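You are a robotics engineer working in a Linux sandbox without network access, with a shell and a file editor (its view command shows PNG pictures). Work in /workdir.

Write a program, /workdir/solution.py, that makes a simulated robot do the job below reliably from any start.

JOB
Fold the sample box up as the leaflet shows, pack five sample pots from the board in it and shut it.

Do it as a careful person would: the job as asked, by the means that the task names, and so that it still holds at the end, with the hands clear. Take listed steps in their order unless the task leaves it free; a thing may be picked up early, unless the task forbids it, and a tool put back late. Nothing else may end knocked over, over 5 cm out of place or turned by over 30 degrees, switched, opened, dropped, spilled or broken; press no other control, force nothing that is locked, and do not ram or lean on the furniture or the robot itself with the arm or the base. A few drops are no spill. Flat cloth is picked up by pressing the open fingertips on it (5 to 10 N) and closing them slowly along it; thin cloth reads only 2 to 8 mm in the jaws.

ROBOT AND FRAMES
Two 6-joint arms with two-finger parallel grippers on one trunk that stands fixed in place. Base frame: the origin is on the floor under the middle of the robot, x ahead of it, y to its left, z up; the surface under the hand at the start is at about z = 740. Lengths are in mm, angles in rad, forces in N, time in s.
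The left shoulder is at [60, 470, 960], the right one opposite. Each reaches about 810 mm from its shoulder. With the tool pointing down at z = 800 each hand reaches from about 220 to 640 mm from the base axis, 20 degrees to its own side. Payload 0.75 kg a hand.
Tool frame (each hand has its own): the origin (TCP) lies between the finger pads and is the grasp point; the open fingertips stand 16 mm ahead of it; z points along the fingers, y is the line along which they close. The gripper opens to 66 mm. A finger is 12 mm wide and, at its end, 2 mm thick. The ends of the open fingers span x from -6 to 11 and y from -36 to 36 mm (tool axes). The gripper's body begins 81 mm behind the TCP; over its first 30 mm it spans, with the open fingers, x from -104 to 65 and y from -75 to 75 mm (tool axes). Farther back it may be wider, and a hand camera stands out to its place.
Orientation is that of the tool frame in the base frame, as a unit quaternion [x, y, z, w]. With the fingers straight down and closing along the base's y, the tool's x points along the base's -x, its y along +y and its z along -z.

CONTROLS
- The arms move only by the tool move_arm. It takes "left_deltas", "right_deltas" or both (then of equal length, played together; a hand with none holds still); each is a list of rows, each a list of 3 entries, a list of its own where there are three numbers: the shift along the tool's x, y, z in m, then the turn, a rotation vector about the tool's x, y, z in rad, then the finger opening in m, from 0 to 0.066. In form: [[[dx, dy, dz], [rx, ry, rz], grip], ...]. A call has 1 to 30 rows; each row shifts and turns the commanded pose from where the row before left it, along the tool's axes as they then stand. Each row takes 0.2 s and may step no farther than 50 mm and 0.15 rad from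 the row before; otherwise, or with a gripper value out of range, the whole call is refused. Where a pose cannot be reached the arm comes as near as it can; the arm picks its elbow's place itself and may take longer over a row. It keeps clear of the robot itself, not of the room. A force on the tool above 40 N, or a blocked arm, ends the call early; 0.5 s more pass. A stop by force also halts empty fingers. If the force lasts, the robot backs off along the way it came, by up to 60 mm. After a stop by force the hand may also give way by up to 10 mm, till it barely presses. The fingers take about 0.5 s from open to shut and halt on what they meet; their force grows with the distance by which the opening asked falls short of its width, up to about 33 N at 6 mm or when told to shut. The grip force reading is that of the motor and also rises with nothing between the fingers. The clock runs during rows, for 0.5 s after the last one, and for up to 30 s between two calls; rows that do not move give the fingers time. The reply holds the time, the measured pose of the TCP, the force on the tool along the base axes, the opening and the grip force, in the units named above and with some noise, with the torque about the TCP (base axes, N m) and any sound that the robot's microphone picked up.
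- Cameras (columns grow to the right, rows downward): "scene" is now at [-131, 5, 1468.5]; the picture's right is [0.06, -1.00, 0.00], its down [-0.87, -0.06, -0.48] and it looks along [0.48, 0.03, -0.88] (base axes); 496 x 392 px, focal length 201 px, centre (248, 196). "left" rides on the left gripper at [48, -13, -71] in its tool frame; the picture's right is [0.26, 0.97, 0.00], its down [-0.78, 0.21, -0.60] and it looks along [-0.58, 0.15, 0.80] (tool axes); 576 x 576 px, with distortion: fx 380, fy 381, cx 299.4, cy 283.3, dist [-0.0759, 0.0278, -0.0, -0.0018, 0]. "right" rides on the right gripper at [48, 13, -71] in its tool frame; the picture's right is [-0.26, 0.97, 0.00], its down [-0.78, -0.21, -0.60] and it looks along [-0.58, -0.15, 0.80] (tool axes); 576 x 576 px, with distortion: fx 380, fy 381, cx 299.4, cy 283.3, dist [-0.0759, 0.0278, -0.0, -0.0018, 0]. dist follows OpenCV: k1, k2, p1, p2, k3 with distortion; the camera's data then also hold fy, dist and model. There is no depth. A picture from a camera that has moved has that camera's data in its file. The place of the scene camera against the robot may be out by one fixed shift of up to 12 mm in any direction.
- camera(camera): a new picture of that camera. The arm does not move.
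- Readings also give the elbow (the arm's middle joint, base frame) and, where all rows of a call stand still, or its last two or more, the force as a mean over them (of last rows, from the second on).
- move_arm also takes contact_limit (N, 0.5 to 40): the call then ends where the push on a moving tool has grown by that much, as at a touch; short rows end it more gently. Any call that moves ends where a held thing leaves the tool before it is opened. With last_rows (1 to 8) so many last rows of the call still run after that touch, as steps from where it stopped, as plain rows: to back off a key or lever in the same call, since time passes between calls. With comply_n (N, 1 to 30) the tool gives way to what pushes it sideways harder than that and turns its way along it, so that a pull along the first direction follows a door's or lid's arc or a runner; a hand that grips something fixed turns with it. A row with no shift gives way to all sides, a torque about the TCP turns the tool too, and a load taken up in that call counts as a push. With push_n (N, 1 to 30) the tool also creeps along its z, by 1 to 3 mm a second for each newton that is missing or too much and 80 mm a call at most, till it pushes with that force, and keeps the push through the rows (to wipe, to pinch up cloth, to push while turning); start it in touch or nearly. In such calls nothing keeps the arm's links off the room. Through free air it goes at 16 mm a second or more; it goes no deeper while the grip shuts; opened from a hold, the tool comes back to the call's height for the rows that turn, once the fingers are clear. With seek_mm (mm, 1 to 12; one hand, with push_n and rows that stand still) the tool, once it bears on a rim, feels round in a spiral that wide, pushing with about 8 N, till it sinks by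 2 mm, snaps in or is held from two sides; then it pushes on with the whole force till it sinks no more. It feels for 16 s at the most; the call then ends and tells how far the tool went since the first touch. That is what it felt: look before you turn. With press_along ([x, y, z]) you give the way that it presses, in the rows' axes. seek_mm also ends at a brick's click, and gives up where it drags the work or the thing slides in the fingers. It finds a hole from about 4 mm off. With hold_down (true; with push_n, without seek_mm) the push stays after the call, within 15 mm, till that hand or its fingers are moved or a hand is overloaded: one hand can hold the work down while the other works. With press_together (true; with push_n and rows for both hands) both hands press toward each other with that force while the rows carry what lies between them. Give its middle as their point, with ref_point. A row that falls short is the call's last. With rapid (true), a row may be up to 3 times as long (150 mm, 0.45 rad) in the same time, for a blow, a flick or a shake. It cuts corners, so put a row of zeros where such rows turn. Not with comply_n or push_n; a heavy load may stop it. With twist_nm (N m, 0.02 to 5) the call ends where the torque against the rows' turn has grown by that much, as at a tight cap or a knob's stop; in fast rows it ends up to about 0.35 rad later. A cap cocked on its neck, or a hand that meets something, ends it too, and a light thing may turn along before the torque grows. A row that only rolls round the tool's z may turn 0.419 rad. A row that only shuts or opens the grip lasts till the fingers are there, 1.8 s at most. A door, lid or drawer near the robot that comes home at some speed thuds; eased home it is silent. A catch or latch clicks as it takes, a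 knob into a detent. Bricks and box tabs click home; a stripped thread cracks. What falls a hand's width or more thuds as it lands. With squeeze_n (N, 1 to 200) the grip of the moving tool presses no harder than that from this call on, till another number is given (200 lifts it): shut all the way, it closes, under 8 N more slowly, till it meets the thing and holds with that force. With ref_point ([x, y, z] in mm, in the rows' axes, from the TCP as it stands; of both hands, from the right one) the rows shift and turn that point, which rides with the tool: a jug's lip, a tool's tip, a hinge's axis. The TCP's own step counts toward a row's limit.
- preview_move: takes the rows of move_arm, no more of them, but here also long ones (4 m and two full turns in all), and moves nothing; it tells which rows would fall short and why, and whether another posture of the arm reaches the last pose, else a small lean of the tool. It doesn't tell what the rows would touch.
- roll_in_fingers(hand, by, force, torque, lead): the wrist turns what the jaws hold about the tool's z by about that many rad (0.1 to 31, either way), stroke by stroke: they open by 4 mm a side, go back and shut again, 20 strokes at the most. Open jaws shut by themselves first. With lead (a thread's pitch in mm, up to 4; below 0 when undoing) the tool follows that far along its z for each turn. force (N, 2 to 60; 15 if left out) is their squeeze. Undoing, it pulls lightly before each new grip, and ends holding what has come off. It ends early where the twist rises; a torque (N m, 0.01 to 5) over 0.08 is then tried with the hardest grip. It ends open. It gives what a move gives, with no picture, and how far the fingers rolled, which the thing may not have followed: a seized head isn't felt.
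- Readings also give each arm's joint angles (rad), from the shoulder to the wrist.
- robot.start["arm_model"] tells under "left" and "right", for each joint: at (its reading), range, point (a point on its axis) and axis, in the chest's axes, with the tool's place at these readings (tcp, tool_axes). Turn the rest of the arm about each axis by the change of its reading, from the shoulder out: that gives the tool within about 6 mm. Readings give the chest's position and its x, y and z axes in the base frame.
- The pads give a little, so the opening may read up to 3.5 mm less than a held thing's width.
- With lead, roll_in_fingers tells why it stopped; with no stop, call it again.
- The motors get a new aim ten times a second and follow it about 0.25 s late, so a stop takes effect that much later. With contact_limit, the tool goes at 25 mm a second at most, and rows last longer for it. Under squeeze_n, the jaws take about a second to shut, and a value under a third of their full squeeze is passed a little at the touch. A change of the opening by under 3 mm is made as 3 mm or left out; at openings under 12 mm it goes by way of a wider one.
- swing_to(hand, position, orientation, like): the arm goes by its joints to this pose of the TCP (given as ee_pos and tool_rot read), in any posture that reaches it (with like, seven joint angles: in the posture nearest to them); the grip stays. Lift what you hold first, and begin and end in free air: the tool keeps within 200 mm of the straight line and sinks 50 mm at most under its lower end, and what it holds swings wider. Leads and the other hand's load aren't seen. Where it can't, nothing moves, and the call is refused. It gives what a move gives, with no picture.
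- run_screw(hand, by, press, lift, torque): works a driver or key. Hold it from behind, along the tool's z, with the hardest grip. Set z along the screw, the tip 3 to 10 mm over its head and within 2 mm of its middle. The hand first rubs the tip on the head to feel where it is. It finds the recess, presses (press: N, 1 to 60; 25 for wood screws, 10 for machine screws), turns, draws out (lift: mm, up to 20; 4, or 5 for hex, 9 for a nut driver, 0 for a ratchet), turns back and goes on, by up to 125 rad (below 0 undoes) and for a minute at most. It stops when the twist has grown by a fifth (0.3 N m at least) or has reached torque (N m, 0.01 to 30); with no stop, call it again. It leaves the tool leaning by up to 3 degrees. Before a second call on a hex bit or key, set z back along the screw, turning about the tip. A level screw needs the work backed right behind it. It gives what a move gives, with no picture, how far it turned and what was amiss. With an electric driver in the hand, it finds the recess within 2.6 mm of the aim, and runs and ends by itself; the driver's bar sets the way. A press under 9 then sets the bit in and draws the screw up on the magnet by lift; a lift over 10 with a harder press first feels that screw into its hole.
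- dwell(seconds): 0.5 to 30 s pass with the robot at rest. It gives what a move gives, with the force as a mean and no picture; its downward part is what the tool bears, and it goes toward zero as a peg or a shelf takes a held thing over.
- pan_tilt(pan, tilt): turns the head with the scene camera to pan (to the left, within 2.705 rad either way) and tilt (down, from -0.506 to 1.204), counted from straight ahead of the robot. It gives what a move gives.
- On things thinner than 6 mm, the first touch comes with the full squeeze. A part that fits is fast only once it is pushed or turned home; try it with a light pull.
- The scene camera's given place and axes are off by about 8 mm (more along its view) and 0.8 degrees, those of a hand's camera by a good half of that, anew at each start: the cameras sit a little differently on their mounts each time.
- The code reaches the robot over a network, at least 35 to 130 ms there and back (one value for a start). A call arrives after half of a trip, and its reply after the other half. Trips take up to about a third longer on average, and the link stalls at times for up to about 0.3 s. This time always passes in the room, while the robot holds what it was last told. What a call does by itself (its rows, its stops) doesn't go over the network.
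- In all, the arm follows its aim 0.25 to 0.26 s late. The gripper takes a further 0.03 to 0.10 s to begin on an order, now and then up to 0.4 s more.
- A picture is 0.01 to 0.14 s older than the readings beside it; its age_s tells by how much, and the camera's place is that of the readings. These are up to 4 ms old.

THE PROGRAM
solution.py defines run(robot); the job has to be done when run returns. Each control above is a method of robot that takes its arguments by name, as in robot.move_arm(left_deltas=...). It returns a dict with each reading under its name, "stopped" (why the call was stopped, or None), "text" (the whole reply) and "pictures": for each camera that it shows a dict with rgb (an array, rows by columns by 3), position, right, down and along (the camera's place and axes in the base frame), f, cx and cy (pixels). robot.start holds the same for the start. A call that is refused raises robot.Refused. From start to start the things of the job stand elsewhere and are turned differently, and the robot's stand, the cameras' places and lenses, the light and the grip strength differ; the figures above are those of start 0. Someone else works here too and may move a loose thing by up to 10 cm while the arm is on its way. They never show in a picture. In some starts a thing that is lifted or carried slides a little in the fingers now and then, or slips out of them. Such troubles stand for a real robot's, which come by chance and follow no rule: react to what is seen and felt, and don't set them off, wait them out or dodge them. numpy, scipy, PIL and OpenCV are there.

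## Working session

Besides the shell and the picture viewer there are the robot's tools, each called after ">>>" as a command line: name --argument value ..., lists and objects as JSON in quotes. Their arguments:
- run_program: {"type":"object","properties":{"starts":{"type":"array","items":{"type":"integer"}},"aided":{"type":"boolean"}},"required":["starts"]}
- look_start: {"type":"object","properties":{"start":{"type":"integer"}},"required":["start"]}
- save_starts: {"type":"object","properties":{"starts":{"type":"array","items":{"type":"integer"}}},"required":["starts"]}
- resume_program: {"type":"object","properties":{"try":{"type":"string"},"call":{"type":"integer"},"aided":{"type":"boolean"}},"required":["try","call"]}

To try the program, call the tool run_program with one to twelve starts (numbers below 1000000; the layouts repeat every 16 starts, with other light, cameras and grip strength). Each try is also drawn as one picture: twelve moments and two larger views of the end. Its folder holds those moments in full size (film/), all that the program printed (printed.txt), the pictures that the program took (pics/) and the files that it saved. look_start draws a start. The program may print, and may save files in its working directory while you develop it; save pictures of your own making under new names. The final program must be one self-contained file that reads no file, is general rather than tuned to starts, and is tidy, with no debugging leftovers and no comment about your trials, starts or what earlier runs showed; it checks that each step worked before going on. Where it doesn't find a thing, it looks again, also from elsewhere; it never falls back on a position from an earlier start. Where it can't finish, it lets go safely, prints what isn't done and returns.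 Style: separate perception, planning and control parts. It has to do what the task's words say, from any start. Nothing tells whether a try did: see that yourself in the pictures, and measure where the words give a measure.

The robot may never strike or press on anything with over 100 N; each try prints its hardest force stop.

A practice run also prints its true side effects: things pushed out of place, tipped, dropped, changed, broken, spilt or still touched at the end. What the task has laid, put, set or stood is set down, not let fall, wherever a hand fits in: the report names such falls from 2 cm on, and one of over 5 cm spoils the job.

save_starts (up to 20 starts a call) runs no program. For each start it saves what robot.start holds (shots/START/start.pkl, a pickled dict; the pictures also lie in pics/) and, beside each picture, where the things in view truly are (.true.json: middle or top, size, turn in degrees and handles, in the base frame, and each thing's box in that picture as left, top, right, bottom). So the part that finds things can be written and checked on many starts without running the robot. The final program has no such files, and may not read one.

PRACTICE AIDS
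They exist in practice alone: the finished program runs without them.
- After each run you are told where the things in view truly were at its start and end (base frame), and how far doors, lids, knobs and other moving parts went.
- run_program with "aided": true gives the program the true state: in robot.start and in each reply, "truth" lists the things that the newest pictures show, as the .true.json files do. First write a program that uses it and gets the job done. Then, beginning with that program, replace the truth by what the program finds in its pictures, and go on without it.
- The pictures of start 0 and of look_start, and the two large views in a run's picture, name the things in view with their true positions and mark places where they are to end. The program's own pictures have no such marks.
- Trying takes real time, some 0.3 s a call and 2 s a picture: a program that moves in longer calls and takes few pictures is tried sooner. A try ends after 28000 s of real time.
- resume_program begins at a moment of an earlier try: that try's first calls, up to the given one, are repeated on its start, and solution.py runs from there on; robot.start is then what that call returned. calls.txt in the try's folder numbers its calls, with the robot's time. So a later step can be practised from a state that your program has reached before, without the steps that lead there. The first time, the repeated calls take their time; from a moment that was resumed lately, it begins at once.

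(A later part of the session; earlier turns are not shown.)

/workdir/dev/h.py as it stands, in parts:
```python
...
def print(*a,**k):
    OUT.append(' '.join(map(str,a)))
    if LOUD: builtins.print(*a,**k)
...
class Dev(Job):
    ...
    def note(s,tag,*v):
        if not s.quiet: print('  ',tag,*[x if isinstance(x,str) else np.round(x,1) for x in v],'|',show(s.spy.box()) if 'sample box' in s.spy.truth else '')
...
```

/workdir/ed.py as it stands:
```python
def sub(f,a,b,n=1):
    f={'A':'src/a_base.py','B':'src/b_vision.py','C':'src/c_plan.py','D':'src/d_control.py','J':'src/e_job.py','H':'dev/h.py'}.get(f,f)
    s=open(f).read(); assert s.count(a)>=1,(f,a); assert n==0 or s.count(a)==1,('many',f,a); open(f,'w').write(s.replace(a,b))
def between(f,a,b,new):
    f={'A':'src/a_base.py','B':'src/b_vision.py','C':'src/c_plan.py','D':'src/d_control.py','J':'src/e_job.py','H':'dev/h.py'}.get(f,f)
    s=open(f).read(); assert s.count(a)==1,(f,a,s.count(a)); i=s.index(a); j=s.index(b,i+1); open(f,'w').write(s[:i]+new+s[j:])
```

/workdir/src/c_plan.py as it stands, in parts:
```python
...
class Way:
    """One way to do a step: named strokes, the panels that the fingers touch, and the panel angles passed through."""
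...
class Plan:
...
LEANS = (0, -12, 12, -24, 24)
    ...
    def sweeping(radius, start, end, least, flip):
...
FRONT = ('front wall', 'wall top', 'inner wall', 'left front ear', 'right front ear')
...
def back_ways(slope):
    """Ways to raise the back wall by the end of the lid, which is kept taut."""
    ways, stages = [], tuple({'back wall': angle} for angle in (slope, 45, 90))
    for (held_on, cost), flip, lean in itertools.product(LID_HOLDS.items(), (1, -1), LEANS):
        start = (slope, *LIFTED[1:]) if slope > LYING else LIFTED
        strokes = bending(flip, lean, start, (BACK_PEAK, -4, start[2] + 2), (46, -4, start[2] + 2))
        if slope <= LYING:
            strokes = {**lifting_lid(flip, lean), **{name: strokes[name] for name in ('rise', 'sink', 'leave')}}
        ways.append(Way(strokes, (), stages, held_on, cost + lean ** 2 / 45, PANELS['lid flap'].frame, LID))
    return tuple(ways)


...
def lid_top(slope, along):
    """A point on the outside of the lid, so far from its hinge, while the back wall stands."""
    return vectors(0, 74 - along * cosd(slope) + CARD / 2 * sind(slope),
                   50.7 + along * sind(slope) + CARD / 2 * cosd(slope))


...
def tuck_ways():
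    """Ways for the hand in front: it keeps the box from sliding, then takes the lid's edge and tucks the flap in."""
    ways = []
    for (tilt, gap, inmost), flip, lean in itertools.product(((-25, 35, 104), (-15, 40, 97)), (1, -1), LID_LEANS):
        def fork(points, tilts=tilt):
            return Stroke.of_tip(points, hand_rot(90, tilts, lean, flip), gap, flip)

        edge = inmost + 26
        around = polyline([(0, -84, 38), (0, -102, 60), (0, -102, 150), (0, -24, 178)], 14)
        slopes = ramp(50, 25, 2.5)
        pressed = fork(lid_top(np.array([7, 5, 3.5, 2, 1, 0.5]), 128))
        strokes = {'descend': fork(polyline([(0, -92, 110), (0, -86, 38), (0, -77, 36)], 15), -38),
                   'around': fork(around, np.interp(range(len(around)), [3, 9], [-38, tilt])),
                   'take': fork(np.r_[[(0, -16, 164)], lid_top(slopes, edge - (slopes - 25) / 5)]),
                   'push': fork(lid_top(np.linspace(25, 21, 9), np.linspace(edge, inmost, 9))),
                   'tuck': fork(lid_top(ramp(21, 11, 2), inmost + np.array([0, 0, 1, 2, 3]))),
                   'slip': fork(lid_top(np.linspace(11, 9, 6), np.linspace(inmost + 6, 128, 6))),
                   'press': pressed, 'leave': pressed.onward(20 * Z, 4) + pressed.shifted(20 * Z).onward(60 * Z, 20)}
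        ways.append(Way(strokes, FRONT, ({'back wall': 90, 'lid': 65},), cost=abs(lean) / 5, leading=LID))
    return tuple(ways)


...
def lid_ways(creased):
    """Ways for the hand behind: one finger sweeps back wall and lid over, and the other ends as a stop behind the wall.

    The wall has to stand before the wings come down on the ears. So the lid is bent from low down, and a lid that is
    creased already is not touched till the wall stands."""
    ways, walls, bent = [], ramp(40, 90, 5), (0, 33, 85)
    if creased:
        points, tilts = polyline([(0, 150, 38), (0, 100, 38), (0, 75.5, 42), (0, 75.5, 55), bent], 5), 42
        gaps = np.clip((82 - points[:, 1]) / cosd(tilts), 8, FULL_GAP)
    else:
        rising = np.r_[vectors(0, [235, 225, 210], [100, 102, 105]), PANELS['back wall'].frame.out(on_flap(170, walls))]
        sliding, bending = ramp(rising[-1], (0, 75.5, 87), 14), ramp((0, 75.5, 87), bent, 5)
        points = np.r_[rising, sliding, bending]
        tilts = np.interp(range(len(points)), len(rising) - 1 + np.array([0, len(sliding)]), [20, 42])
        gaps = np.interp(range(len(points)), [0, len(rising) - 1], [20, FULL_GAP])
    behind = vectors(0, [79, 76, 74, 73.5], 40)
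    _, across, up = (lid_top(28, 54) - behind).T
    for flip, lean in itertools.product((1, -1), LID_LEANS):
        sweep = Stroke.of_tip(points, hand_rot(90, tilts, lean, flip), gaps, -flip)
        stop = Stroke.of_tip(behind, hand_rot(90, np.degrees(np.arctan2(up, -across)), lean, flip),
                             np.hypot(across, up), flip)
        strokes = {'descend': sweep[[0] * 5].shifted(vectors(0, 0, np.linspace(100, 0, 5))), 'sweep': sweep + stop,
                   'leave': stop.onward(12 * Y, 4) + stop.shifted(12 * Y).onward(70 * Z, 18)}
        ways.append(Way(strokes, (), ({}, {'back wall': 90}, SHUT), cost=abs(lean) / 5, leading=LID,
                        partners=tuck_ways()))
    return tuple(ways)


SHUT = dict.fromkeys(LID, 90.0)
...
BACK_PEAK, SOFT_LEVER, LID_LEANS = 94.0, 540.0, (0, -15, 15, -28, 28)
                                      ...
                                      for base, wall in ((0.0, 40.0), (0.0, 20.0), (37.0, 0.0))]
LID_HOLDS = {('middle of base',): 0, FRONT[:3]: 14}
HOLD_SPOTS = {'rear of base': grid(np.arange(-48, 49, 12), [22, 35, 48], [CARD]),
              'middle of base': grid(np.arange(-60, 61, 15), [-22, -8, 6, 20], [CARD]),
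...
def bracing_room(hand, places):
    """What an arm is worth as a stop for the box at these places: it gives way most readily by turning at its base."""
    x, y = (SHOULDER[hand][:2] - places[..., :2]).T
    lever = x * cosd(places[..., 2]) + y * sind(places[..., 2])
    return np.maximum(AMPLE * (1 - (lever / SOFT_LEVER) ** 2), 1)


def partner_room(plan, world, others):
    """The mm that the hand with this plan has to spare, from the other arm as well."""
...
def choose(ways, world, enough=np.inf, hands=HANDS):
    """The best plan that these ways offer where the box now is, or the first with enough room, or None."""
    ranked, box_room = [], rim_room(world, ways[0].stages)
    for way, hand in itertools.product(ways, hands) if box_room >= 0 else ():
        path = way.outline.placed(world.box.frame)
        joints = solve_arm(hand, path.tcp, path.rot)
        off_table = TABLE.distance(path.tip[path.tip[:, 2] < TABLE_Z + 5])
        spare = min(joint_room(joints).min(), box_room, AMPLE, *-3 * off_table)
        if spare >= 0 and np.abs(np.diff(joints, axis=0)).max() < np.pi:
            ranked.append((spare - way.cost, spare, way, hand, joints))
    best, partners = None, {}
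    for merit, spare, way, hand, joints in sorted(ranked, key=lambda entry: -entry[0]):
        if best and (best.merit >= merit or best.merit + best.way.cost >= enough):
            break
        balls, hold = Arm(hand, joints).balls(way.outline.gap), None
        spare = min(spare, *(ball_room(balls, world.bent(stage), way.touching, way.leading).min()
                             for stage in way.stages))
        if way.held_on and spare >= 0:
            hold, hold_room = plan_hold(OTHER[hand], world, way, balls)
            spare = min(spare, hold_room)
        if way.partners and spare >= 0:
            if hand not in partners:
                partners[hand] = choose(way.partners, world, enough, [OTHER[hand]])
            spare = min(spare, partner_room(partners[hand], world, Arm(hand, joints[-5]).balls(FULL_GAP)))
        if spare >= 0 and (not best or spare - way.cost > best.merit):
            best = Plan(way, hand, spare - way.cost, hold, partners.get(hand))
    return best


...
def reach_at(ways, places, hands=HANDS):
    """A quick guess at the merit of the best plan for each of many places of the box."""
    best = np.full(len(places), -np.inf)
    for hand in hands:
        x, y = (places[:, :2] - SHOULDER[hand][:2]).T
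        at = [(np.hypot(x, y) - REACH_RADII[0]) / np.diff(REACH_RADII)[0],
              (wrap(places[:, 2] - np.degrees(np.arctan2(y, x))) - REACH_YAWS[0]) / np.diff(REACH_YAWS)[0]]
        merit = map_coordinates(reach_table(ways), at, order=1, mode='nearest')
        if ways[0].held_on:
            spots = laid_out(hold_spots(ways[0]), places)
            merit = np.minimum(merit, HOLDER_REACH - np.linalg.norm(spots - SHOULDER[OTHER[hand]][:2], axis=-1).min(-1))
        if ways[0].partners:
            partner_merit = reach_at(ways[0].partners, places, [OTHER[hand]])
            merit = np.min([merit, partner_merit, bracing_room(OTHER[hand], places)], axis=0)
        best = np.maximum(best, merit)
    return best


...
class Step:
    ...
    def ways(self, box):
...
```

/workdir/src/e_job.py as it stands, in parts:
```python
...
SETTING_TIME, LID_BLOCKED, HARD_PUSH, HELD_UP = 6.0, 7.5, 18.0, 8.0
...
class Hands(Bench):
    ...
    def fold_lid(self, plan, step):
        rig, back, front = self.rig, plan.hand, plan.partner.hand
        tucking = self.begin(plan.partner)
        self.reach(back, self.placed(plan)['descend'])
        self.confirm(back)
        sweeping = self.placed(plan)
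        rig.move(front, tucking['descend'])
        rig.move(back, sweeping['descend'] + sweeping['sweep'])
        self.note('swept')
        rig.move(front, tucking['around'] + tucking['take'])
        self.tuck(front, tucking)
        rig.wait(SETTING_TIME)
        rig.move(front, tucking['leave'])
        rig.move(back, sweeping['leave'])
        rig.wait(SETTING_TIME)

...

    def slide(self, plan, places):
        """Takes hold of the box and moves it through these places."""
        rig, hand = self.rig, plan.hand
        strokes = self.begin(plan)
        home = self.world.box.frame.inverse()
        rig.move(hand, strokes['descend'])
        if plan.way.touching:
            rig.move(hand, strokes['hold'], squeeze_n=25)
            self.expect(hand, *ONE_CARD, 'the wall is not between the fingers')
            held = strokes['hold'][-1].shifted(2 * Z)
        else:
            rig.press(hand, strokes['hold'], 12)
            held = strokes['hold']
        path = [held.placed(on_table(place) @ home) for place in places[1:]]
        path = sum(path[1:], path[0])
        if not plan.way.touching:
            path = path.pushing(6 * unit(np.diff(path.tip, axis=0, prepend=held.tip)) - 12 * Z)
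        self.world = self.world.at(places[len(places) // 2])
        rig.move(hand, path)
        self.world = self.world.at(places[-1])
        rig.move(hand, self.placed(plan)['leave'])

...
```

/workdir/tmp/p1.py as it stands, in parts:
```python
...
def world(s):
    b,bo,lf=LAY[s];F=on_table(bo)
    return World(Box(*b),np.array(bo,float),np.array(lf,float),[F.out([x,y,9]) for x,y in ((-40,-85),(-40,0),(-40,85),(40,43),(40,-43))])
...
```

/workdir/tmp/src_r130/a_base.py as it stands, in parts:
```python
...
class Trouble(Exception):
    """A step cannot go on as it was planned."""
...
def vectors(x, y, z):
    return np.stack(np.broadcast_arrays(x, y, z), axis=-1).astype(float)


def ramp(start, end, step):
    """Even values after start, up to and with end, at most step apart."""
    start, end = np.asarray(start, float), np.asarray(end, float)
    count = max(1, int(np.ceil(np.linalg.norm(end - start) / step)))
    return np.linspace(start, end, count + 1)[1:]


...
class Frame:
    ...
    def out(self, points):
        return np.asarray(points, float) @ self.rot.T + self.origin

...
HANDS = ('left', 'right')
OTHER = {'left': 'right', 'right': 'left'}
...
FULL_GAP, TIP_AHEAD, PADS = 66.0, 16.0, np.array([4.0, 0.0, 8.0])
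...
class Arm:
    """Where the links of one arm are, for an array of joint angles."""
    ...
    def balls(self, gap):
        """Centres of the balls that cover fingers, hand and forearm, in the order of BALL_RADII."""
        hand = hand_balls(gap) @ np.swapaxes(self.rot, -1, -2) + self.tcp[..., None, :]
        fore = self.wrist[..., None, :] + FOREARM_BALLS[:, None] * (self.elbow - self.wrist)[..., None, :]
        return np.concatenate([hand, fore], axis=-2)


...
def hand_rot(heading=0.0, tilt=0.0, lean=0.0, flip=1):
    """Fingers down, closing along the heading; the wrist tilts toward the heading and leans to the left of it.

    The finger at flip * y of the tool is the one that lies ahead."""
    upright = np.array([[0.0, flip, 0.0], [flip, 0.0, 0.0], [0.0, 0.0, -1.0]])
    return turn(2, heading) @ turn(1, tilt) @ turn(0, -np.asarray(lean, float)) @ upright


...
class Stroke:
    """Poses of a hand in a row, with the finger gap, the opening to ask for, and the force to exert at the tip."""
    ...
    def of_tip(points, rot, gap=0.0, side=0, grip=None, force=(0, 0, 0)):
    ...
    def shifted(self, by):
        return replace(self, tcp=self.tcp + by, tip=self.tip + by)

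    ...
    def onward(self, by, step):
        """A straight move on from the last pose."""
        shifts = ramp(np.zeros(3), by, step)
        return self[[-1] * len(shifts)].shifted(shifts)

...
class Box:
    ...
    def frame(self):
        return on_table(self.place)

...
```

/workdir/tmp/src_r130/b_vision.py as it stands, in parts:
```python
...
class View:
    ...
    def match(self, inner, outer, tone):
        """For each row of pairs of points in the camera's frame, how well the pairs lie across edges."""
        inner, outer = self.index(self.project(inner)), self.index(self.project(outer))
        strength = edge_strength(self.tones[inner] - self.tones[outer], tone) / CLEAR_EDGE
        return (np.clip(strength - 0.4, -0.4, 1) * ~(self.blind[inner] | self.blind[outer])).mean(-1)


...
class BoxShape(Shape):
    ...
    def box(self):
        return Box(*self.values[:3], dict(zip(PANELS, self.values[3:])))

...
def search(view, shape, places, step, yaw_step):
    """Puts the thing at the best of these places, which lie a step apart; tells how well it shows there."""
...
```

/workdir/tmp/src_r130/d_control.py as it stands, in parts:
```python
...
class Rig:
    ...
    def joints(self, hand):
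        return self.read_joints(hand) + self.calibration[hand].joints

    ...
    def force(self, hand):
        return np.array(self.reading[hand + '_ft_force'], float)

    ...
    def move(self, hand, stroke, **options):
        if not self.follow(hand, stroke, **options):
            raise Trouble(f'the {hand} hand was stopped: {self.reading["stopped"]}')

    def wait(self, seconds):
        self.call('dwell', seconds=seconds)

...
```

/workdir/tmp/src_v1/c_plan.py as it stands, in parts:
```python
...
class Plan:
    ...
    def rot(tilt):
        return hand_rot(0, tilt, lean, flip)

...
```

```bash
cd /workdir; for s in 153 155 149 144; do echo "--- $s"; sed -n '/== before lid call/,/press \[/p' runs/131_start$s/out.txt | cut -c1-130; done; awk '$1>=601 && $1<=632' runs/131_start153/log.txt | cut -c1-100
```

```text
--- 153
== before lid call 601 t 1441 326,144,-12 
   fit 605 r 0 0.63 [-4.4  0.5  0.6] IW:-6
   fit 609 l 0 0.79 [-1.8 -2.4  0.7] IW:-10 LF:+7
   swept | 327,142,-12 RBE:90 BW:90 LID:61 LBE:90
   tuck [3.9 7.4 0.6] | 329,133,-16 BW:88 LID:79 LF:121
   STOP 615 move_arm stopped in row 7 (right hand): the held thing left the tool; the commanded pose is now the
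   press [-0.8 -2.8 16.1] | 325,129,-16 WT:90 IW:90 LID:85 LF:93
--- 155
== before lid call 686 t 1642 327,142,-12 
   fit 690 r 0 0.66 [ 1.4 -4.7 -0.4] IW:-8
   fit 694 l 0 0.79 [ 3.8 -7.4 -0. ] WT:+7 IW:-9
   swept | 331,140,-14 RBE:90 BW:90 LID:61 LBE:91
   tuck [ 2.9  7.8 -0.3] | 331,139,-13 BW:88 LID:82 LF:102
   press [0.9 0.9 2.2] | 330,136,-13 BW:90 LID:89 LF:91
--- 149
== before lid call 640 t 1510 426,93,-25 
   fit 644 r 0 0.60 [-3.1 -3.2  0.4] IW:-7
   fit 644 r 40 0.61 [-3.  -3.3  0.5] IW:-7
   fit 648 l 0 0.76 [-2.3 -3.1  0.2] WT:+6 IW:-9
   swept | 427,90,-25 BW:91 LID:50 LBE:91
   tuck [2.  0.2 9. ] | 429,96,-24 RBE:89 BW:86 LID:78 LF:81 LBE:89
   tuck [ 4.   6.8 -0.2] | 427,93,-24 LID:81 LF:102
   press [-0.4 -3.8 17.6] | 421,84,-26 BW:88 LID:85 LF:93
--- 144
== before lid call 659 t 1532 442,80,-28 
   fit 663 r 0 0.42 [-1.4  5.2  0.9] WT:+15
   fit 663 r 40 0.57 [1.7 6.1 0.9] IW:-6
   fit 667 l 0 0.77 [4.2 1.6 0.3] WT:+7 IW:-6
   swept | 442,79,-28 RBE:90 BW:90 LID:49 LBE:90
   tuck [2.9 5.4 2.7] | 447,87,-27 BW:87 LID:86 LF:52
   press [-0.9 -4.4 13.9] | 443,82,-28 BW:89 LF:44
601 camera  0
602 move_arm r [305.8  27.2 852.7] F[-3. -4.  1.] g34.0 28
603 swing_to  0
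604 dwell  0
605 camera  0
606 move_arm l [377.7 389.3 951.4] F[-4. -0. -0.] g19.2 16
607 swing_to  0
608 dwell  0
609 camera  0
610 move_arm r [310.5  41.2 776.6] F[-3. -4.  2.] g34.0 7
611 move_arm l [354.3 235.9 812.8] F[-2.  7.  2.] g65.5 30
612 move_arm l [346.7 202.6 810.7] F[1. 1. 4.] g58.8 9
613 move_arm r [318.   80.7 868.8] F[3. 5. 8.] g35.1 28
614 move_arm r [321.9  86.8 820.9] F[5. 6. 1.] g35.1 14
615 move_arm r [313.2  67.5 815.8] F[-2. -2. -0.] g34.0 12
616 move_arm l [342.5 201.1 808.4] F[2. 0. 1.] g60.7 1
617 move_arm r [315.3  70.5 813.2] F[-1. -3. 16.] g34.0 5
618 move_arm r [315.4  74.9 849.5] F[-1.  0. -4.] g34.0 6
619 move_arm r [323.6  88.1 813.3] F[ 6.  5. -1.] g34.8 14
620 move_arm r [313.3  70.5 813.5] F[-1. -4. 19.] g34.0 12
621 move_arm r [316.8  75.4 847.5] F[ 0.  0. -4.] g34.0 6
622 move_arm r [326.7  90.  813. ] F[ 6.  2. -2.] g34.8 14
623 move_arm r [314.7  70.6 813.5] F[-0. -4. 19.] g34.0 12
624 move_arm r [316.5  74.9 847.8] F[ 0.  0. -4.] g34.0 6
625 move_arm l [343.8 227.4 883.6] F[-0.  1. -3.] g64.4 12
626 swing_to  0
627 move_arm r [321.3  55.1 922.5] F[ 1.  1. -5.] g52.5 12
628 swing_to  0
629 move_arm r [ 260.2 -468.2 1037.5] F[ 3. -0. -1.] g52.2 24
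630 move_arm l [ 323.5  256.5 1038.4] F[-3.  2. -2.] g64.4 17
631 dwell  0
632 camera  0
```

```bash
cd /workdir; cat > tmp/fw.py <<'E'
import glob,re,sys
rows=[];tw=[]
for f in sorted(glob.glob('runs/1[0-3]*/out.txt')):
    r=int(f[5:8])
    if r<108: continue
    L=[l for l in open(f) if '   fit' not in l]
    A={};inf=False;n=0;k=0;place=''
    for l in L:
        for a,b in re.findall(r'\b([A-Z]+):(-?\d+)',l): A[a]=int(b)
        if l.startswith('== before front wall'): inf=True;n=0;k=0;first="'" not in l
        elif l.startswith('=='): inf=False
        if not inf: continue
        m=re.search(r'\| (\S+)',l)
        if not m: continue
        if l.startswith('   rock'):
            n+=1;v=l.split();rows.append((float(v[2]),float(v[1]),n,A.get('WT',0),A.get('IW',0),v[3],f[5:-8]))
        if l.startswith('   stood'): st=(A.get('FW'),A.get('WT'),A.get('IW'))
        if l.startswith('   the inner wall') and first:
            k+=1
            if k==1: g1=(l.split()[3],A.get('FW'),A.get('WT'),A.get('IW'))
            if k==2: tw.append([float(l.split()[3]),A.get('FW'),A.get('WT'),A.get('IW'),'clamp',g1,'stood',st,m[1],f[5:-8]])
        if l.startswith('   rolled') and first and tw: tw[-1].append((A.get('WT'),A.get('IW')))
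for r in sorted(rows):
    if r[0]<-4.1: print(*r)
print(len(rows))
for t in sorted(tw,key=lambda t:t[2]): print(*t)
E
python tmp/fw.py
```

```text
-11.4 0.4 1 8 2 -438.0 108_start43
-11.0 1.4 1 6 0 -402.0 108_start36
-10.5 -1.1 1 5 0 -443.0 110_start49
-10.2 1.7 1 0 0 -453.0 110_start53
-9.6 -0.1 1 4 3 -441.0 108_start35
-9.4 0.4 2 7 0 -453.0 110_start53
-9.3 -3.8 1 0 0 -427.0 112_start77
-9.3 -3.5 1 0 0 -450.0 110_start51
-9.3 -3.2 3 0 0 -427.0 112_start77
-9.2 -2.9 2 0 9 -450.0 110_start51
-9.0 -2.9 2 0 0 -427.0 112_start77
-8.8 -1.2 1 0 6 54.0 116_start81
-8.7 -3.2 1 5 0 -405.0 112_start83
-8.5 -1.5 1 3 0 -445.0 116_start109
-8.4 -5.5 3 50 18 -438.0 108_start43
-8.4 -1.5 2 38 18 -438.0 108_start43
-8.2 0.5 2 35 14 -402.0 108_start36
-8.0 -2.0 2 31 16 -443.0 110_start49
-8.0 0.5 1 0 0 -145.0 116_start117
-7.9 -2.9 3 14 41 -450.0 110_start51
-7.8 0.9 3 34 17 -453.0 110_start53
-7.7 -5.7 3 17 61 194.0 131_start147
-7.7 -3.4 3 47 14 -402.0 108_start36
-7.7 -3.1 2 17 56 221.0 131_start147
-7.7 -2.3 2 22 29 -441.0 108_start35
-7.4 -8.0 3 17 63 221.0 131_start147
-7.4 -7.9 1 17 63 221.0 131_start147
-7.4 -4.8 2 28 18 -405.0 112_start83
-7.1 -8.0 3 0 0 -457.0 118_start109
-7.0 -0.1 2 17 50 194.0 131_start147
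-6.8 -3.5 2 0 0 -451.0 118_start109
-6.7 -7.1 3 9 41 -441.0 108_start35
-6.7 -4.6 2 18 41 -461.0 116_start94
-6.7 -2.7 1 18 28 -461.0 116_start94
-6.4 -2.9 1 0 0 -451.0 118_start109
-6.1 -8.0 2 0 0 -448.0 118_start109
-6.1 -4.9 1 0 0 -448.0 118_start109
-5.9 -3.4 2 40 16 62.0 110_start56
-5.7 -8.0 3 34 25 -405.0 112_start83
-5.5 -8.0 2 0 0 -449.0 118_start109
-5.5 -8.0 3 0 0 -451.0 118_start109
-5.4 -8.0 1 0 0 -449.0 118_start109
-5.4 -8.0 1 0 0 -457.0 118_start109
-5.4 -8.0 2 0 0 -457.0 118_start109
-5.4 0.5 1 30 15 -359.0 116_start101
-5.2 -0.1 1 30 15 -23.0 110_start63
-5.1 -8.0 3 0 0 -448.0 118_start109
-5.1 -8.0 3 0 0 -449.0 118_start109
-5.1 -5.2 3 41 16 -443.0 110_start49
-5.1 -4.2 1 0 0 -449.0 117_start99
-5.1 -3.2 1 19 25 -444.0 116_start93
-5.0 -1.0 1 20 26 -385.0 131_start155
-4.9 -5.6 2 37 16 -23.0 110_start63
-4.8 1.4 1 30 16 62.0 110_start56
-4.8 2.3 1 32 14 -17.0 112_start88
-4.8 2.9 1 17 33 194.0 131_start147
-4.7 -1.0 1 18 28 -454.0 110_start59
-4.6 0.0 1 31 14 145.0 131_start151
-4.6 0.7 1 21 26 160.0 112_start78
-4.5 -1.8 1 37 16 -454.0 118_start109
-4.5 -0.5 1 30 16 174.0 131_start150
-4.5 0.1 1 30 15 1.0 110_start58
-4.4 -8.0 3 18 49 -461.0 116_start94
-4.4 -4.9 2 38 17 -359.0 116_start101
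-4.4 -3.7 2 42 14 -17.0 112_start88
-4.4 -0.1 1 30 15 165.0 110_start55
-4.4 0.5 1 25 21 50.0 116_start104
-4.4 1.2 1 31 15 152.0 112_start79
-4.3 -3.5 1 22 22 -444.0 108_start45
-4.3 -0.4 1 31 14 -435.0 116_start107
-4.3 0.3 2 17 31 -145.0 116_start117
-4.3 0.5 1 30 15 180.0 108_start39
-4.3 0.7 1 31 15 185.0 108_start37
-4.2 -3.7 1 16 29 -463.0 131_start158
-4.2 -0.6 1 29 16 89.0 108_start47
-4.2 -0.4 1 31 14 212.0 116_start110
-4.2 -0.2 1 30 16 -38.0 108_start32
-4.2 0.3 1 30 16 -443.0 110_start61
108
2.7 32 66 32 clamp ('2.4', 29, 3, 11) stood (62, 15, 33) 489,126,-147 116_start93 (98, 48)
3.6 37 70 25 clamp ('2.3', 34, 0, 11) stood (67, 10, 32) 457,123,-139 110_start51 (95, 48)
2.6 33 71 28 clamp ('2.2', 31, 2, 10) stood (57, 16, 42) 472,122,-134 116_start94
3.1 41 71 16 clamp ('2.2', 34, 4, 4) stood (70, 16, 17) 492,118,-161 131_start149 (98, 46)
3.5 36 71 21 clamp ('2.3', 32, 3, 8) stood (69, 11, 19) 343,183,140 131_start152 (98, 47)
3.0 40 74 13 clamp ('2.5', 33, 8, 2) stood (56, 44, 14) 443,129,-141 108_start43 (98, 48)
2.9 39 74 17 clamp ('2.3', 33, 4, 7) stood (72, 13, 19) 471,120,-145 110_start59 (94, 52)
3.4 37 74 19 clamp ('2.3', 34, 2, 8) stood (72, 11, 20) 473,123,-132 131_start158 (60, 80)
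2.8 37 76 21 clamp ('2.5', 35, 1, 7) stood (63, 17, 32) 407,162,-144 131_start155 (98, 47)
2.5 41 78 10 clamp ('3.6', 38, 8, -1) stood (68, 31, 11) 394,175,-144 116_start101
2.4 40 78 13 clamp ('2.1', 35, 2, 4) stood (73, 14, 18) 455,125,-137 116_start99 (98, 48)
2.6 39 79 10 clamp ('2.6', 32, 9, 1) stood (64, 35, 12) 442,118,-139 110_start49 (98, 54)
2.2 40 79 9 clamp ('2.2', 33, 8, 1) stood (69, 23, 10) 479,131,-146 110_start61 (98, 46)
2.8 36 79 19 clamp ('2.1', 36, 1, 6) stood (67, 14, 25) 343,194,139 116_start81 (98, 47)
2.2 32 80 16 clamp ('2.2', 30, 6, 5) stood (69, 16, 15) 482,125,-147 108_start45
2.3 35 80 13 clamp ('2.3', 32, 6, 2) stood (61, 28, 19) 422,157,-134 112_start83 (98, 49)
2.5 38 80 12 clamp ('2.2', 32, 6, 4) stood (72, 16, 14) 440,129,-128 131_start157 (98, 45)
2.5 37 82 13 clamp ('2.2', 37, 2, 3) stood (70, 15, 15) 351,197,126 110_start54 (98, 48)
2.5 37 83 6 clamp ('2.3', 37, 4, -3) stood (71, 22, 5) 335,222,120 108_start37 (98, 46)
2.4 38 83 7 clamp ('2.1', 34, 6, 0) stood (70, 21, 8) 343,194,145 110_start58 (98, 47)
2.4 36 83 11 clamp ('2.2', 32, 5, 4) stood (70, 15, 14) 335,202,130 110_start62 (98, 48)
2.6 37 83 7 clamp ('2.4', 35, 5, -2) stood (71, 23, 6) 393,178,-143 112_start69 (98, 46)
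2.5 37 83 12 clamp ('2.2', 37, 2, 3) stood (71, 14, 16) 322,219,123 112_start78 (98, 48)
2.3 38 83 10 clamp ('2.5', 33, 4, 8) stood (67, 11, 22) 533,-91,18 116_start117 (98, 48)
2.2 36 84 8 clamp ('2.2', 36, 4, 0) stood (70, 21, 8) 351,195,121 108_start39 (98, 47)
2.7 38 84 6 clamp ('2.7', 34, 6, -2) stood (70, 24, 6) 336,177,144 108_start40 (98, 45)
2.2 36 84 7 clamp ('2.6', 36, 5, -2) stood (70, 22, 6) 350,195,123 110_start55 (98, 48)
2.5 38 85 6 clamp ('2.2', 35, 4, -1) stood (71, 21, 8) 327,192,151 108_start32 (98, 47)
2.4 35 85 10 clamp ('2.0', 31, 6, 5) stood (70, 16, 15) 471,134,-141 116_start109 (98, 48)
2.2 36 86 5 clamp ('2.2', 36, 5, -2) stood (70, 23, 6) 345,196,119 108_start46 (98, 48)
2.3 38 86 6 clamp ('2.3', 38, 3, -1) stood (70, 21, 9) 384,174,136 108_start47 (98, 47)
2.2 39 86 6 clamp ('2.4', 38, 3, 1) stood (71, 25, 10) 446,94,-146 110_start53 (98, 48)
2.2 36 86 5 clamp ('2.4', 36, 4, -2) stood (70, 23, 5) 336,220,120 112_start85 (98, 47)
2.3 36 86 6 clamp ('2.3', 32, 9, -2) stood (71, 23, 6) 447,139,-139 116_start107 (98, 46)
2.3 33 86 10 clamp ('2.2', 30, 7, 4) stood (69, 19, 13) 319,201,-175 131_start146 (98, 48)
2.2 36 86 10 clamp ('2.2', 36, 3, 3) stood (71, 15, 15) 351,195,125 131_start153 (98, 47)
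2.3 36 87 8 clamp ('2.3', 33, 7, 4) stood (71, 19, 13) 321,199,176 108_start34 (98, 46)
2.4 37 88 5 clamp ('2.4', 37, 4, 0) stood (65, 38, 10) 390,125,-143 108_start36 (98, 47)
2.2 36 88 5 clamp ('2.2', 32, 10, 3) stood (56, 42, 12) 364,175,138 110_start56
2.4 34 88 6 clamp ('2.4', 34, 6, -2) stood (69, 22, 6) 383,177,131 110_start60 (98, 46)
2.3 38 88 5 clamp ('2.3', 36, 4, 2) stood (72, 20, 10) 368,188,134 112_start76 (98, 47)
2.4 36 88 3 clamp ('2.6', 36, 5, -2) stood (71, 23, 6) 359,180,150 116_start100 (96, 48)
2.4 36 88 7 clamp ('2.0', 36, 3, 3) stood (70, 17, 13) 344,201,140 116_start104 (98, 48)
2.3 34 88 4 clamp ('2.3', 34, 6, -2) stood (69, 23, 6) 363,164,135 131_start144 (98, 46)
2.5 34 88 5 clamp ('2.4', 31, 9, 0) stood (69, 20, 6) 338,205,142 131_start145 (98, 46)
2.1 34 88 7 clamp ('2.1', 36, 5, -1) stood (69, 21, 8) 345,199,123 131_start150 (98, 47)
2.3 36 88 5 clamp ('2.3', 36, 5, -3) stood (71, 22, 6) 340,209,126 131_start151 (98, 46)
2.3 34 89 4 clamp ('2.3', 34, 7, -2) stood (69, 23, 6) 350,197,121 108_start41 (97, 51)
2.6 34 89 5 clamp ('2.2', 32, 8, -2) stood (68, 22, 6) 351,162,115 116_start110 (98, 46)
2.2 36 90 5 clamp ('3.4', 34, 10, 1) stood (62, 34, 11) 336,196,149 110_start63 (98, 46)
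2.4 36 90 2 clamp ('2.4', 36, 4, -2) stood (70, 22, 6) 406,160,128 112_start79 (98, 46)
2.4 35 90 3 clamp ('2.4', 32, 8, -2) stood (66, 33, 6) 321,202,148 112_start88 (98, 46)
```

```bash
cd /workdir; cp -r src tmp/src_r131; cat > tmp/fl.py <<'E'
import glob,re,sys
rows=[]
for f in sorted(glob.glob('runs/1[0-3]*/out.txt')):
    r=int(f[5:8])
    if r<108: continue
    L=[l for l in open(f) if '   fit' not in l]
    A={};cur=None
    for l in L:
        before=dict(A)
        for a,b in re.findall(r'\b([A-Z]+):(-?\d+)',l): A[a]=int(b)
        if l.startswith('== before'):
            nm=l.split(' call')[0][10:].strip("'");cur={'left side':'LS','right side':'RS','left lid wing':'LLW','right lid wing':'RLW','lid flap':'LF','back wall':'LF'}.get(nm);n=0
        elif l.startswith('=='): cur=None
        if cur and l.startswith('   rock'):
            v=l.split()
            if n==0 and before.get(cur,0)<8:
                rows.append((round(float(v[1])+float(v[2]),1),float(v[1]),float(v[2]),cur,A.get(cur,0)))
                if A.get(cur,0)>=12: n=1
E
cat >> tmp/fl.py <<'E'
print(len(rows))
for r in sorted(rows):
    if r[2]<=-4.8 or r[4]<36: print(*r,end=' | ')
E
python tmp/fl.py
```

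```text
296
-11.9 -2.3 -9.6 LS 8 | -10.6 -1.6 -9.0 LLW 4 | -9.9 -3.3 -6.6 LF 0 | -9.5 -1.0 -8.5 RLW 0 | -9.4 -0.4 -9.0 RS 11 | -9.3 -0.9 -8.4 RS 9 | -9.2 -1.0 -8.2 LS 10 | -9.1 -1.3 -7.8 RS 14 | -9.0 -1.0 -8.0 LF 0 | -8.4 -2.4 -6.0 RS 41 | -8.4 -2.1 -6.3 RS 0 | -8.2 -2.9 -5.3 LF 0 | -8.2 -2.9 -5.3 LF 0 | -8.1 -1.3 -6.8 LF 0 | -8.0 -2.8 -5.2 LF 0 | -7.8 -1.7 -6.1 LS 42 | -7.7 -2.9 -4.8 LF 0 | -7.7 1.9 -9.6 LLW 13 | -7.5 -2.6 -4.9 LF 0 | -6.9 -1.2 -5.7 RS 0 | -6.8 -0.6 -6.2 LF 0 | -6.5 0.0 -6.5 RS 0 | -6.5 2.4 -8.9 LF 0 | -6.3 1.1 -7.4 LF 0 | -6.2 2.7 -8.9 LF 0 | -5.5 -0.7 -4.8 RS 44 | -5.2 0.5 -5.7 LLW 3 | -5.0 -0.2 -4.8 LS 45 | -4.5 2.7 -7.2 RS 0 | -4.3 0.5 -4.8 RLW 43 | -4.0 2.8 -6.8 LF 0 | -3.6 2.0 -5.6 RS 46 | -3.5 3.0 -6.5 LLW 44 | -3.2 2.2 -5.4 RS 0 | -2.6 2.7 -5.3 RLW 44 | -2.3 3.5 -5.8 LLW 0 | -2.2 2.7 -4.9 RLW 45 | -1.4 3.7 -5.1 LLW 45 | -0.3 6.9 -7.2 RLW 0 | 
```

```bash
cd /workdir; cat > tmp/st.py <<'E'
import glob,re,numpy as np
for f in sorted(glob.glob('runs/1[0-3]*/out.txt')):
    if int(f[5:8])<108: continue
    try: log={int(l.split()[0]):l.strip() for l in open(f.replace('out.txt','log.txt')) if l.strip()}
    except Exception: continue
    for l in open(f):
        m=re.match(r'   STOP (\d+) .*\((\w+) hand\): the held',l)
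        if not m: continue
        n=int(m[1]);o='r' if m[2]=='left' else 'l'
        P=lambda s:np.array(re.search(r'\[([^\]]*)\]',s)[1].split(),float)
        if n+1 not in log or f'move_arm {o}' not in log[n+1]: continue
        prev=[k for k in log if k<n and f'move_arm {o}' in log[k]]
        if prev: print(f[5:-8],n,o,P(log[max(prev)]),(P(log[n+1])-P(log[max(prev)])).round(1),re.search(r'F\[[^\]]*\]',log[max(prev)])[0],re.search(r'F\[[^\]]*\]',log[n+1])[0])
E
python tmp/st.py | tail -30; grep -h -m1 -A3 "held thing left" runs/131_start153/calls.txt runs/131_start153/printed.txt | cut -c1-400; sed -n 613,618p runs/131_start153/calls.txt | cut -c1-300
```

```text
108_start35 262 r [423.9  80.2 758.2] [ 0.5 -0.5  0.1] F[ 0.  1. 16.] F[ 6.  9. 15.]
110_start62 652 l [330.1 196.3 815.7] [-5.3 -1.3 -1.7] F[2. 2. 2.] F[-1.  0. -0.]
112_start77 795 l [366.1 209.1 817.1] [ -6.2  -2.3 -11.4] F[-8. 12. 22.] F[-2.  1.  1.]
112_start85 699 l [404.7 154.  821.2] [ -5.5  -0.1 -15. ] F[-8. 10. 20.] F[0. 0. 1.]
112_start85 820 l [441.1  31.7 825.2] [ -3.    5.4 -15. ] F[-6.  4. 16.] F[ 0. -0.  0.]
112_start85 823 l [438.1  37.1 810.2] [ 0.3  1.1 -1.2] F[ 0. -0.  0.] F[ 0. -1.  0.]
112_start88 299 r [283.3 166.8 757.8] [ 0.1 -0.2  0. ] F[ 2.  6. 16.] F[ 4. 11. 15.]
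114_start85 696 l [381.  169.  809.8] [-2.7  0.3 -2.8] F[0. 0. 3.] F[1. 0. 2.]
114_start85 703 l [378.3 169.3 807. ] [-0.2  0.1 -0.4] F[1. 0. 2.] F[1. 0. 1.]
114_start85 774 l [375.6 147.1 808.1] [-2.4  1.3 -3. ] F[ 1. -0.  2.] F[-1.  1.  2.]
116_start93 313 r [464.9  83.2 761.2] [-0.1 -1.8 -0.2] F[ 7. 10. 15.] F[-2. -3. 21.]
119_start94 294 r [492.2  55.5 759.5] [ 2.3  0.  -0.3] F[-3. -3. 21.] F[ 1.  2. 24.]
122_start100 720 l [343.2 136.9 824.2] [-14.3 -10.4  -6.7] F[-2. 13. 15.] F[ 1. -1.  0.]
122_start100 723 l [328.9 126.5 817.5] [-0.4  0.5 -0.8] F[ 1. -1.  0.] F[-2.  1.  2.]
122_start100 725 l [328.5 127.  816.7] [ 0.1  0.  -0.1] F[-2.  1.  2.] F[-1.  1.  0.]
122_start100 781 l [347.9  90.1 822.7] [-15.8  -9.6  -8.1] F[-4. 16. 16.] F[-2.  0. -0.]
122_start100 785 l [332.1  80.5 814.6] [0.1 0.3 0.2] F[-2.  0. -0.] F[ 1. -1. -0.]
122_start100 791 l [332.2  80.8 814.8] [-0.1  0.2  0. ] F[ 1. -1. -0.] F[-0.  0.  0.]
122_start100 856 l [381.6  92.9 818.6] [-11.8  -7.5  -4.4] F[0. 4. 3.] F[ 1. -1.  0.]
131_start150 595 r [ 263.8 -468.2 1039.5] [-3.6 -0.1 -1.6] F[3. 0. 1.] F[0. 0. 0.]
131_start153 615 l [346.7 202.6 810.7] [-4.2 -1.5 -2.3] F[1. 1. 4.] F[2. 0. 1.]
613 1474.3 s move_arm
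614 1477.7 s move_arm
615 1480.1 s move_arm
616 1480.9 s move_arm
617 1482.5 s move_arm
618 1484.3 s move_arm
```

```bash
cd /workdir; cat > tmp/e.py <<'E'
import sys; sys.path.insert(0,'tmp')
from ed import *
sub('C','''        def fork(points, tilts=tilt):
            return Stroke.of_tip(points, hand_rot(90, tilts, lean, flip), gap, flip)
''','''        def fork(points, tilts=tilt, gaps=gap):
            return Stroke.of_tip(points, hand_rot(90, tilts, lean, flip), gaps, flip)
''')
sub('C','''        pressed = fork(lid_top(np.array([7, 5, 3.5, 2, 1, 0.5]), 128))
''','''        pressed = fork(lid_top(np.array([12, 9, 7, 5, 3.5, 2, 1, 0.5]), 121), gaps=52)
''')
sub('C','''                   'slip': fork(lid_top(np.linspace(11, 9, 6), np.linspace(inmost + 6, 128, 6))),
''','''                   'slip': fork(lid_top(np.array([14, 17, 17, 16, 15, 15]), np.linspace(inmost + 3, 121, 6)),
                                gaps=np.linspace(gap + 4, 52, 6)),
''')
between('C','''    behind = vectors(0, [79, 76, 74, 73.5], 40)''','''        ways.append(Way(strokes, (), ({}, {'back wall': 90}, SHUT)''','''    behind = vectors(0, [79, 76, 74] + [73.5] * 7, np.r_[[40] * 4, ramp(40, 25, 2.5)])
    _, across, up = (lid_top(np.r_[[28] * 4, ramp(28, 5, 4)], 54) - behind).T
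    for flip, lean in itertools.product((1, -1), LID_LEANS):
        sweep = Stroke.of_tip(points, hand_rot(90, tilts, lean, flip), gaps, -flip)
        stop = Stroke.of_tip(behind, hand_rot(90, np.degrees(np.arctan2(up, -across)), lean, flip),
                             np.hypot(across, up), flip)
        strokes = {'descend': sweep[[0] * 5].shifted(vectors(0, 0, np.linspace(100, 0, 5))), 'sweep': sweep + stop[:4],
                   'hold': stop[3:], 'leave': stop[3].onward(12 * Y, 4) + stop[3].shifted(12 * Y).onward(70 * Z, 18)}
''')
sub('C','''partner_room(partners[hand], world, Arm(hand, joints[-5]).balls(FULL_GAP)))''','''partner_room(partners[hand], world, balls[-8:-4]), bracing_room(hand, world.box.place))''')
sub('C','''            merit = np.min([merit, partner_merit, bracing_room(OTHER[hand], places)], axis=0)''','''            merit = np.min([merit, partner_merit, *(bracing_room(arm, places) for arm in HANDS)], axis=0)''')
between('J','''        self.tuck(front, tucking)
''','''    def slide(self''','''        tucked = any(self.tuck(plan, sweeping, tucking, farther) for farther in (0, 5, 8))
        if tucked:
            rig.wait(SETTING_TIME)
            rig.move(front, tucking['leave'])
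            rig.move(back, sweeping['hold'][::-1])
        rig.move(back, sweeping['leave'])
        rig.wait(SETTING_TIME)
        if not tucked:
            raise Trouble('the flap does not go in behind the front wall')

    def tuck(self, plan, sweeping, tucking, farther):
        """Pushes the flap in and the lid down; goes back, and says so, if the flap is felt to land on the wall.

        The hand behind keeps the lid down while the one in front comes out of the box."""
        rig, back, front = self.rig, plan.hand, plan.partner.hand
        rig.move(front, (tucking['push'] + tucking['tuck']).shifted(farther * self.world.box.frame.rot[:, 1]))
        self.note('tuck', rig.force(front) @ self.world.box.frame.rot)
        if rig.force(front)[2] < LID_BLOCKED:
            rig.move(back, sweeping['hold'])
            self.note('held', rig.force(back) @ self.world.box.frame.rot)
            rig.move(front, tucking['slip'] + tucking['press'])
            self.note('press', rig.force(front) @ self.world.box.frame.rot)
            if rig.force(front)[2] < 1.5 * LID_BLOCKED:
                return True
            rig.move(back, sweeping['hold'][::-1])
        rig.move(front, tucking['slip'][-1] + tucking['take'][[-1] * 4])
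        return False

''')
sub('C',"LID_HOLDS = {('middle of base',): 0, FRONT[:3]: 14}\n","")
sub('C',"for (held_on, cost), flip, lean in itertools.product(LID_HOLDS.items(), (1, -1), LEANS):","for flip, lean in itertools.product((1, -1), LEANS):")
sub('C',"stages, held_on, cost + lean ** 2 / 45,","stages, ('middle of base',), lean ** 2 / 45,")
E
grep -n "def between" -A10 tmp/ed.py; python -c "exec(open('tmp/e.py').read())"; grep -n "def lid_ways" -A32 src/c_plan.py | tail -16; cat tmp/p1.py | head -30
```

```text
519-    for flip, lean in itertools.product((1, -1), LID_LEANS):
520-        sweep = Stroke.of_tip(points, hand_rot(90, tilts, lean, flip), gaps, -flip)
521-        stop = Stroke.of_tip(behind, hand_rot(90, np.degrees(np.arctan2(up, -across)), lean, flip),
522-                             np.hypot(across, up), flip)
523-        strokes = {'descend': sweep[[0] * 5].shifted(vectors(0, 0, np.linspace(100, 0, 5))), 'sweep': sweep + stop[:4],
524-                   'hold': stop[3:], 'leave': stop[3].onward(12 * Y, 4) + stop[3].shifted(12 * Y).onward(70 * Z, 18)}
525-        ways.append(Way(strokes, (), ({}, {'back wall': 90}, SHUT), cost=abs(lean) / 5, leading=LID,
526-                        partners=tuck_ways()))
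527-    return tuple(ways)
528-
529-
530-SHUT = dict.fromkeys(LID, 90.0)
531-LID_OPEN = [{'back wall': wall, 'lid': lid, 'lid flap': 62.0}
532-            for wall, lid in ((41.0, 2.0), (51.0, 24.0), (51.0, 48.0))]
533-BACK_PEAK, SOFT_LEVER, LID_LEANS = 94.0, 540.0, (0, -15, 15, -28, 28)
534-LID_REACH = PANELS['lid flap'].crease[1] - PANELS['back wall'].crease[1]
import sys,time,pickle,glob,os;sys.path.insert(0,".")
exec("".join(open(f).read() for f in sorted(glob.glob("src/*.py"))+["dev/h.py"]));LOUD=True
np.set_printoptions(precision=1,suppress=True,linewidth=220)
LAY={0:((409,206,-19),(406,-205,165),(708,427,-76)),1:((315,136,-98),(330,-199,145),(676,545,-96)),2:((295,114,-119),(416,-249,178),(566,495,-96)),3:((341,211,-88),(363,-107,33),(662,630,-77)),4:((350,170,-4),(315,-234,143),(640,505,-81)),5:((301,221,27),(315,-125,27),(699,527,-90)),6:((370,232,-65),(452,-57,191),(797,637,-88)),7:((404,277,-96),(434,-72,242),(731,660,-104)),8:((294,197,-63),(433,-136,-59),(639,567,-77)),9:((344,172,-68),(388,-141,200),(719,583,-94)),10:((326,103,-29),(395,-186,-57),(667,433,-78)),11:((327,128,-80),(329,-161,64),(562,531,-85)),12:((336,204,-102),(472,-112,147),(714,558,-84)),13:((304,292,-96),(328,-103,153),(552,618,-98)),14:((338,290,-123),(374,-125,-82),(632,615,-95)),15:((381,261,-51),(479,-145,147),(760,600,-85))}
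def world(s):
    b,bo,lf=LAY[s];F=on_table(bo)
    return World(Box(*b),np.array(bo,float),np.array(lf,float),[F.out([x,y,9]) for x,y in ((-40,-85),(-40,0),(-40,85),(40,43),(40,-43))])
if __name__=='__main__':
  t=time.time();flap_ways('left side');print(time.time()-t)
  for s in LAY:
    w=world(s);t=time.time();o=[]
    for n in ('left side','right side'):
        p=choose(flap_ways(n),w);o.append(p and (p.hand,round(p.merit),p.way.cost))
    print(s,o,round(time.time()-t,2))grep: tmp/ed.py: No such file or directory
```

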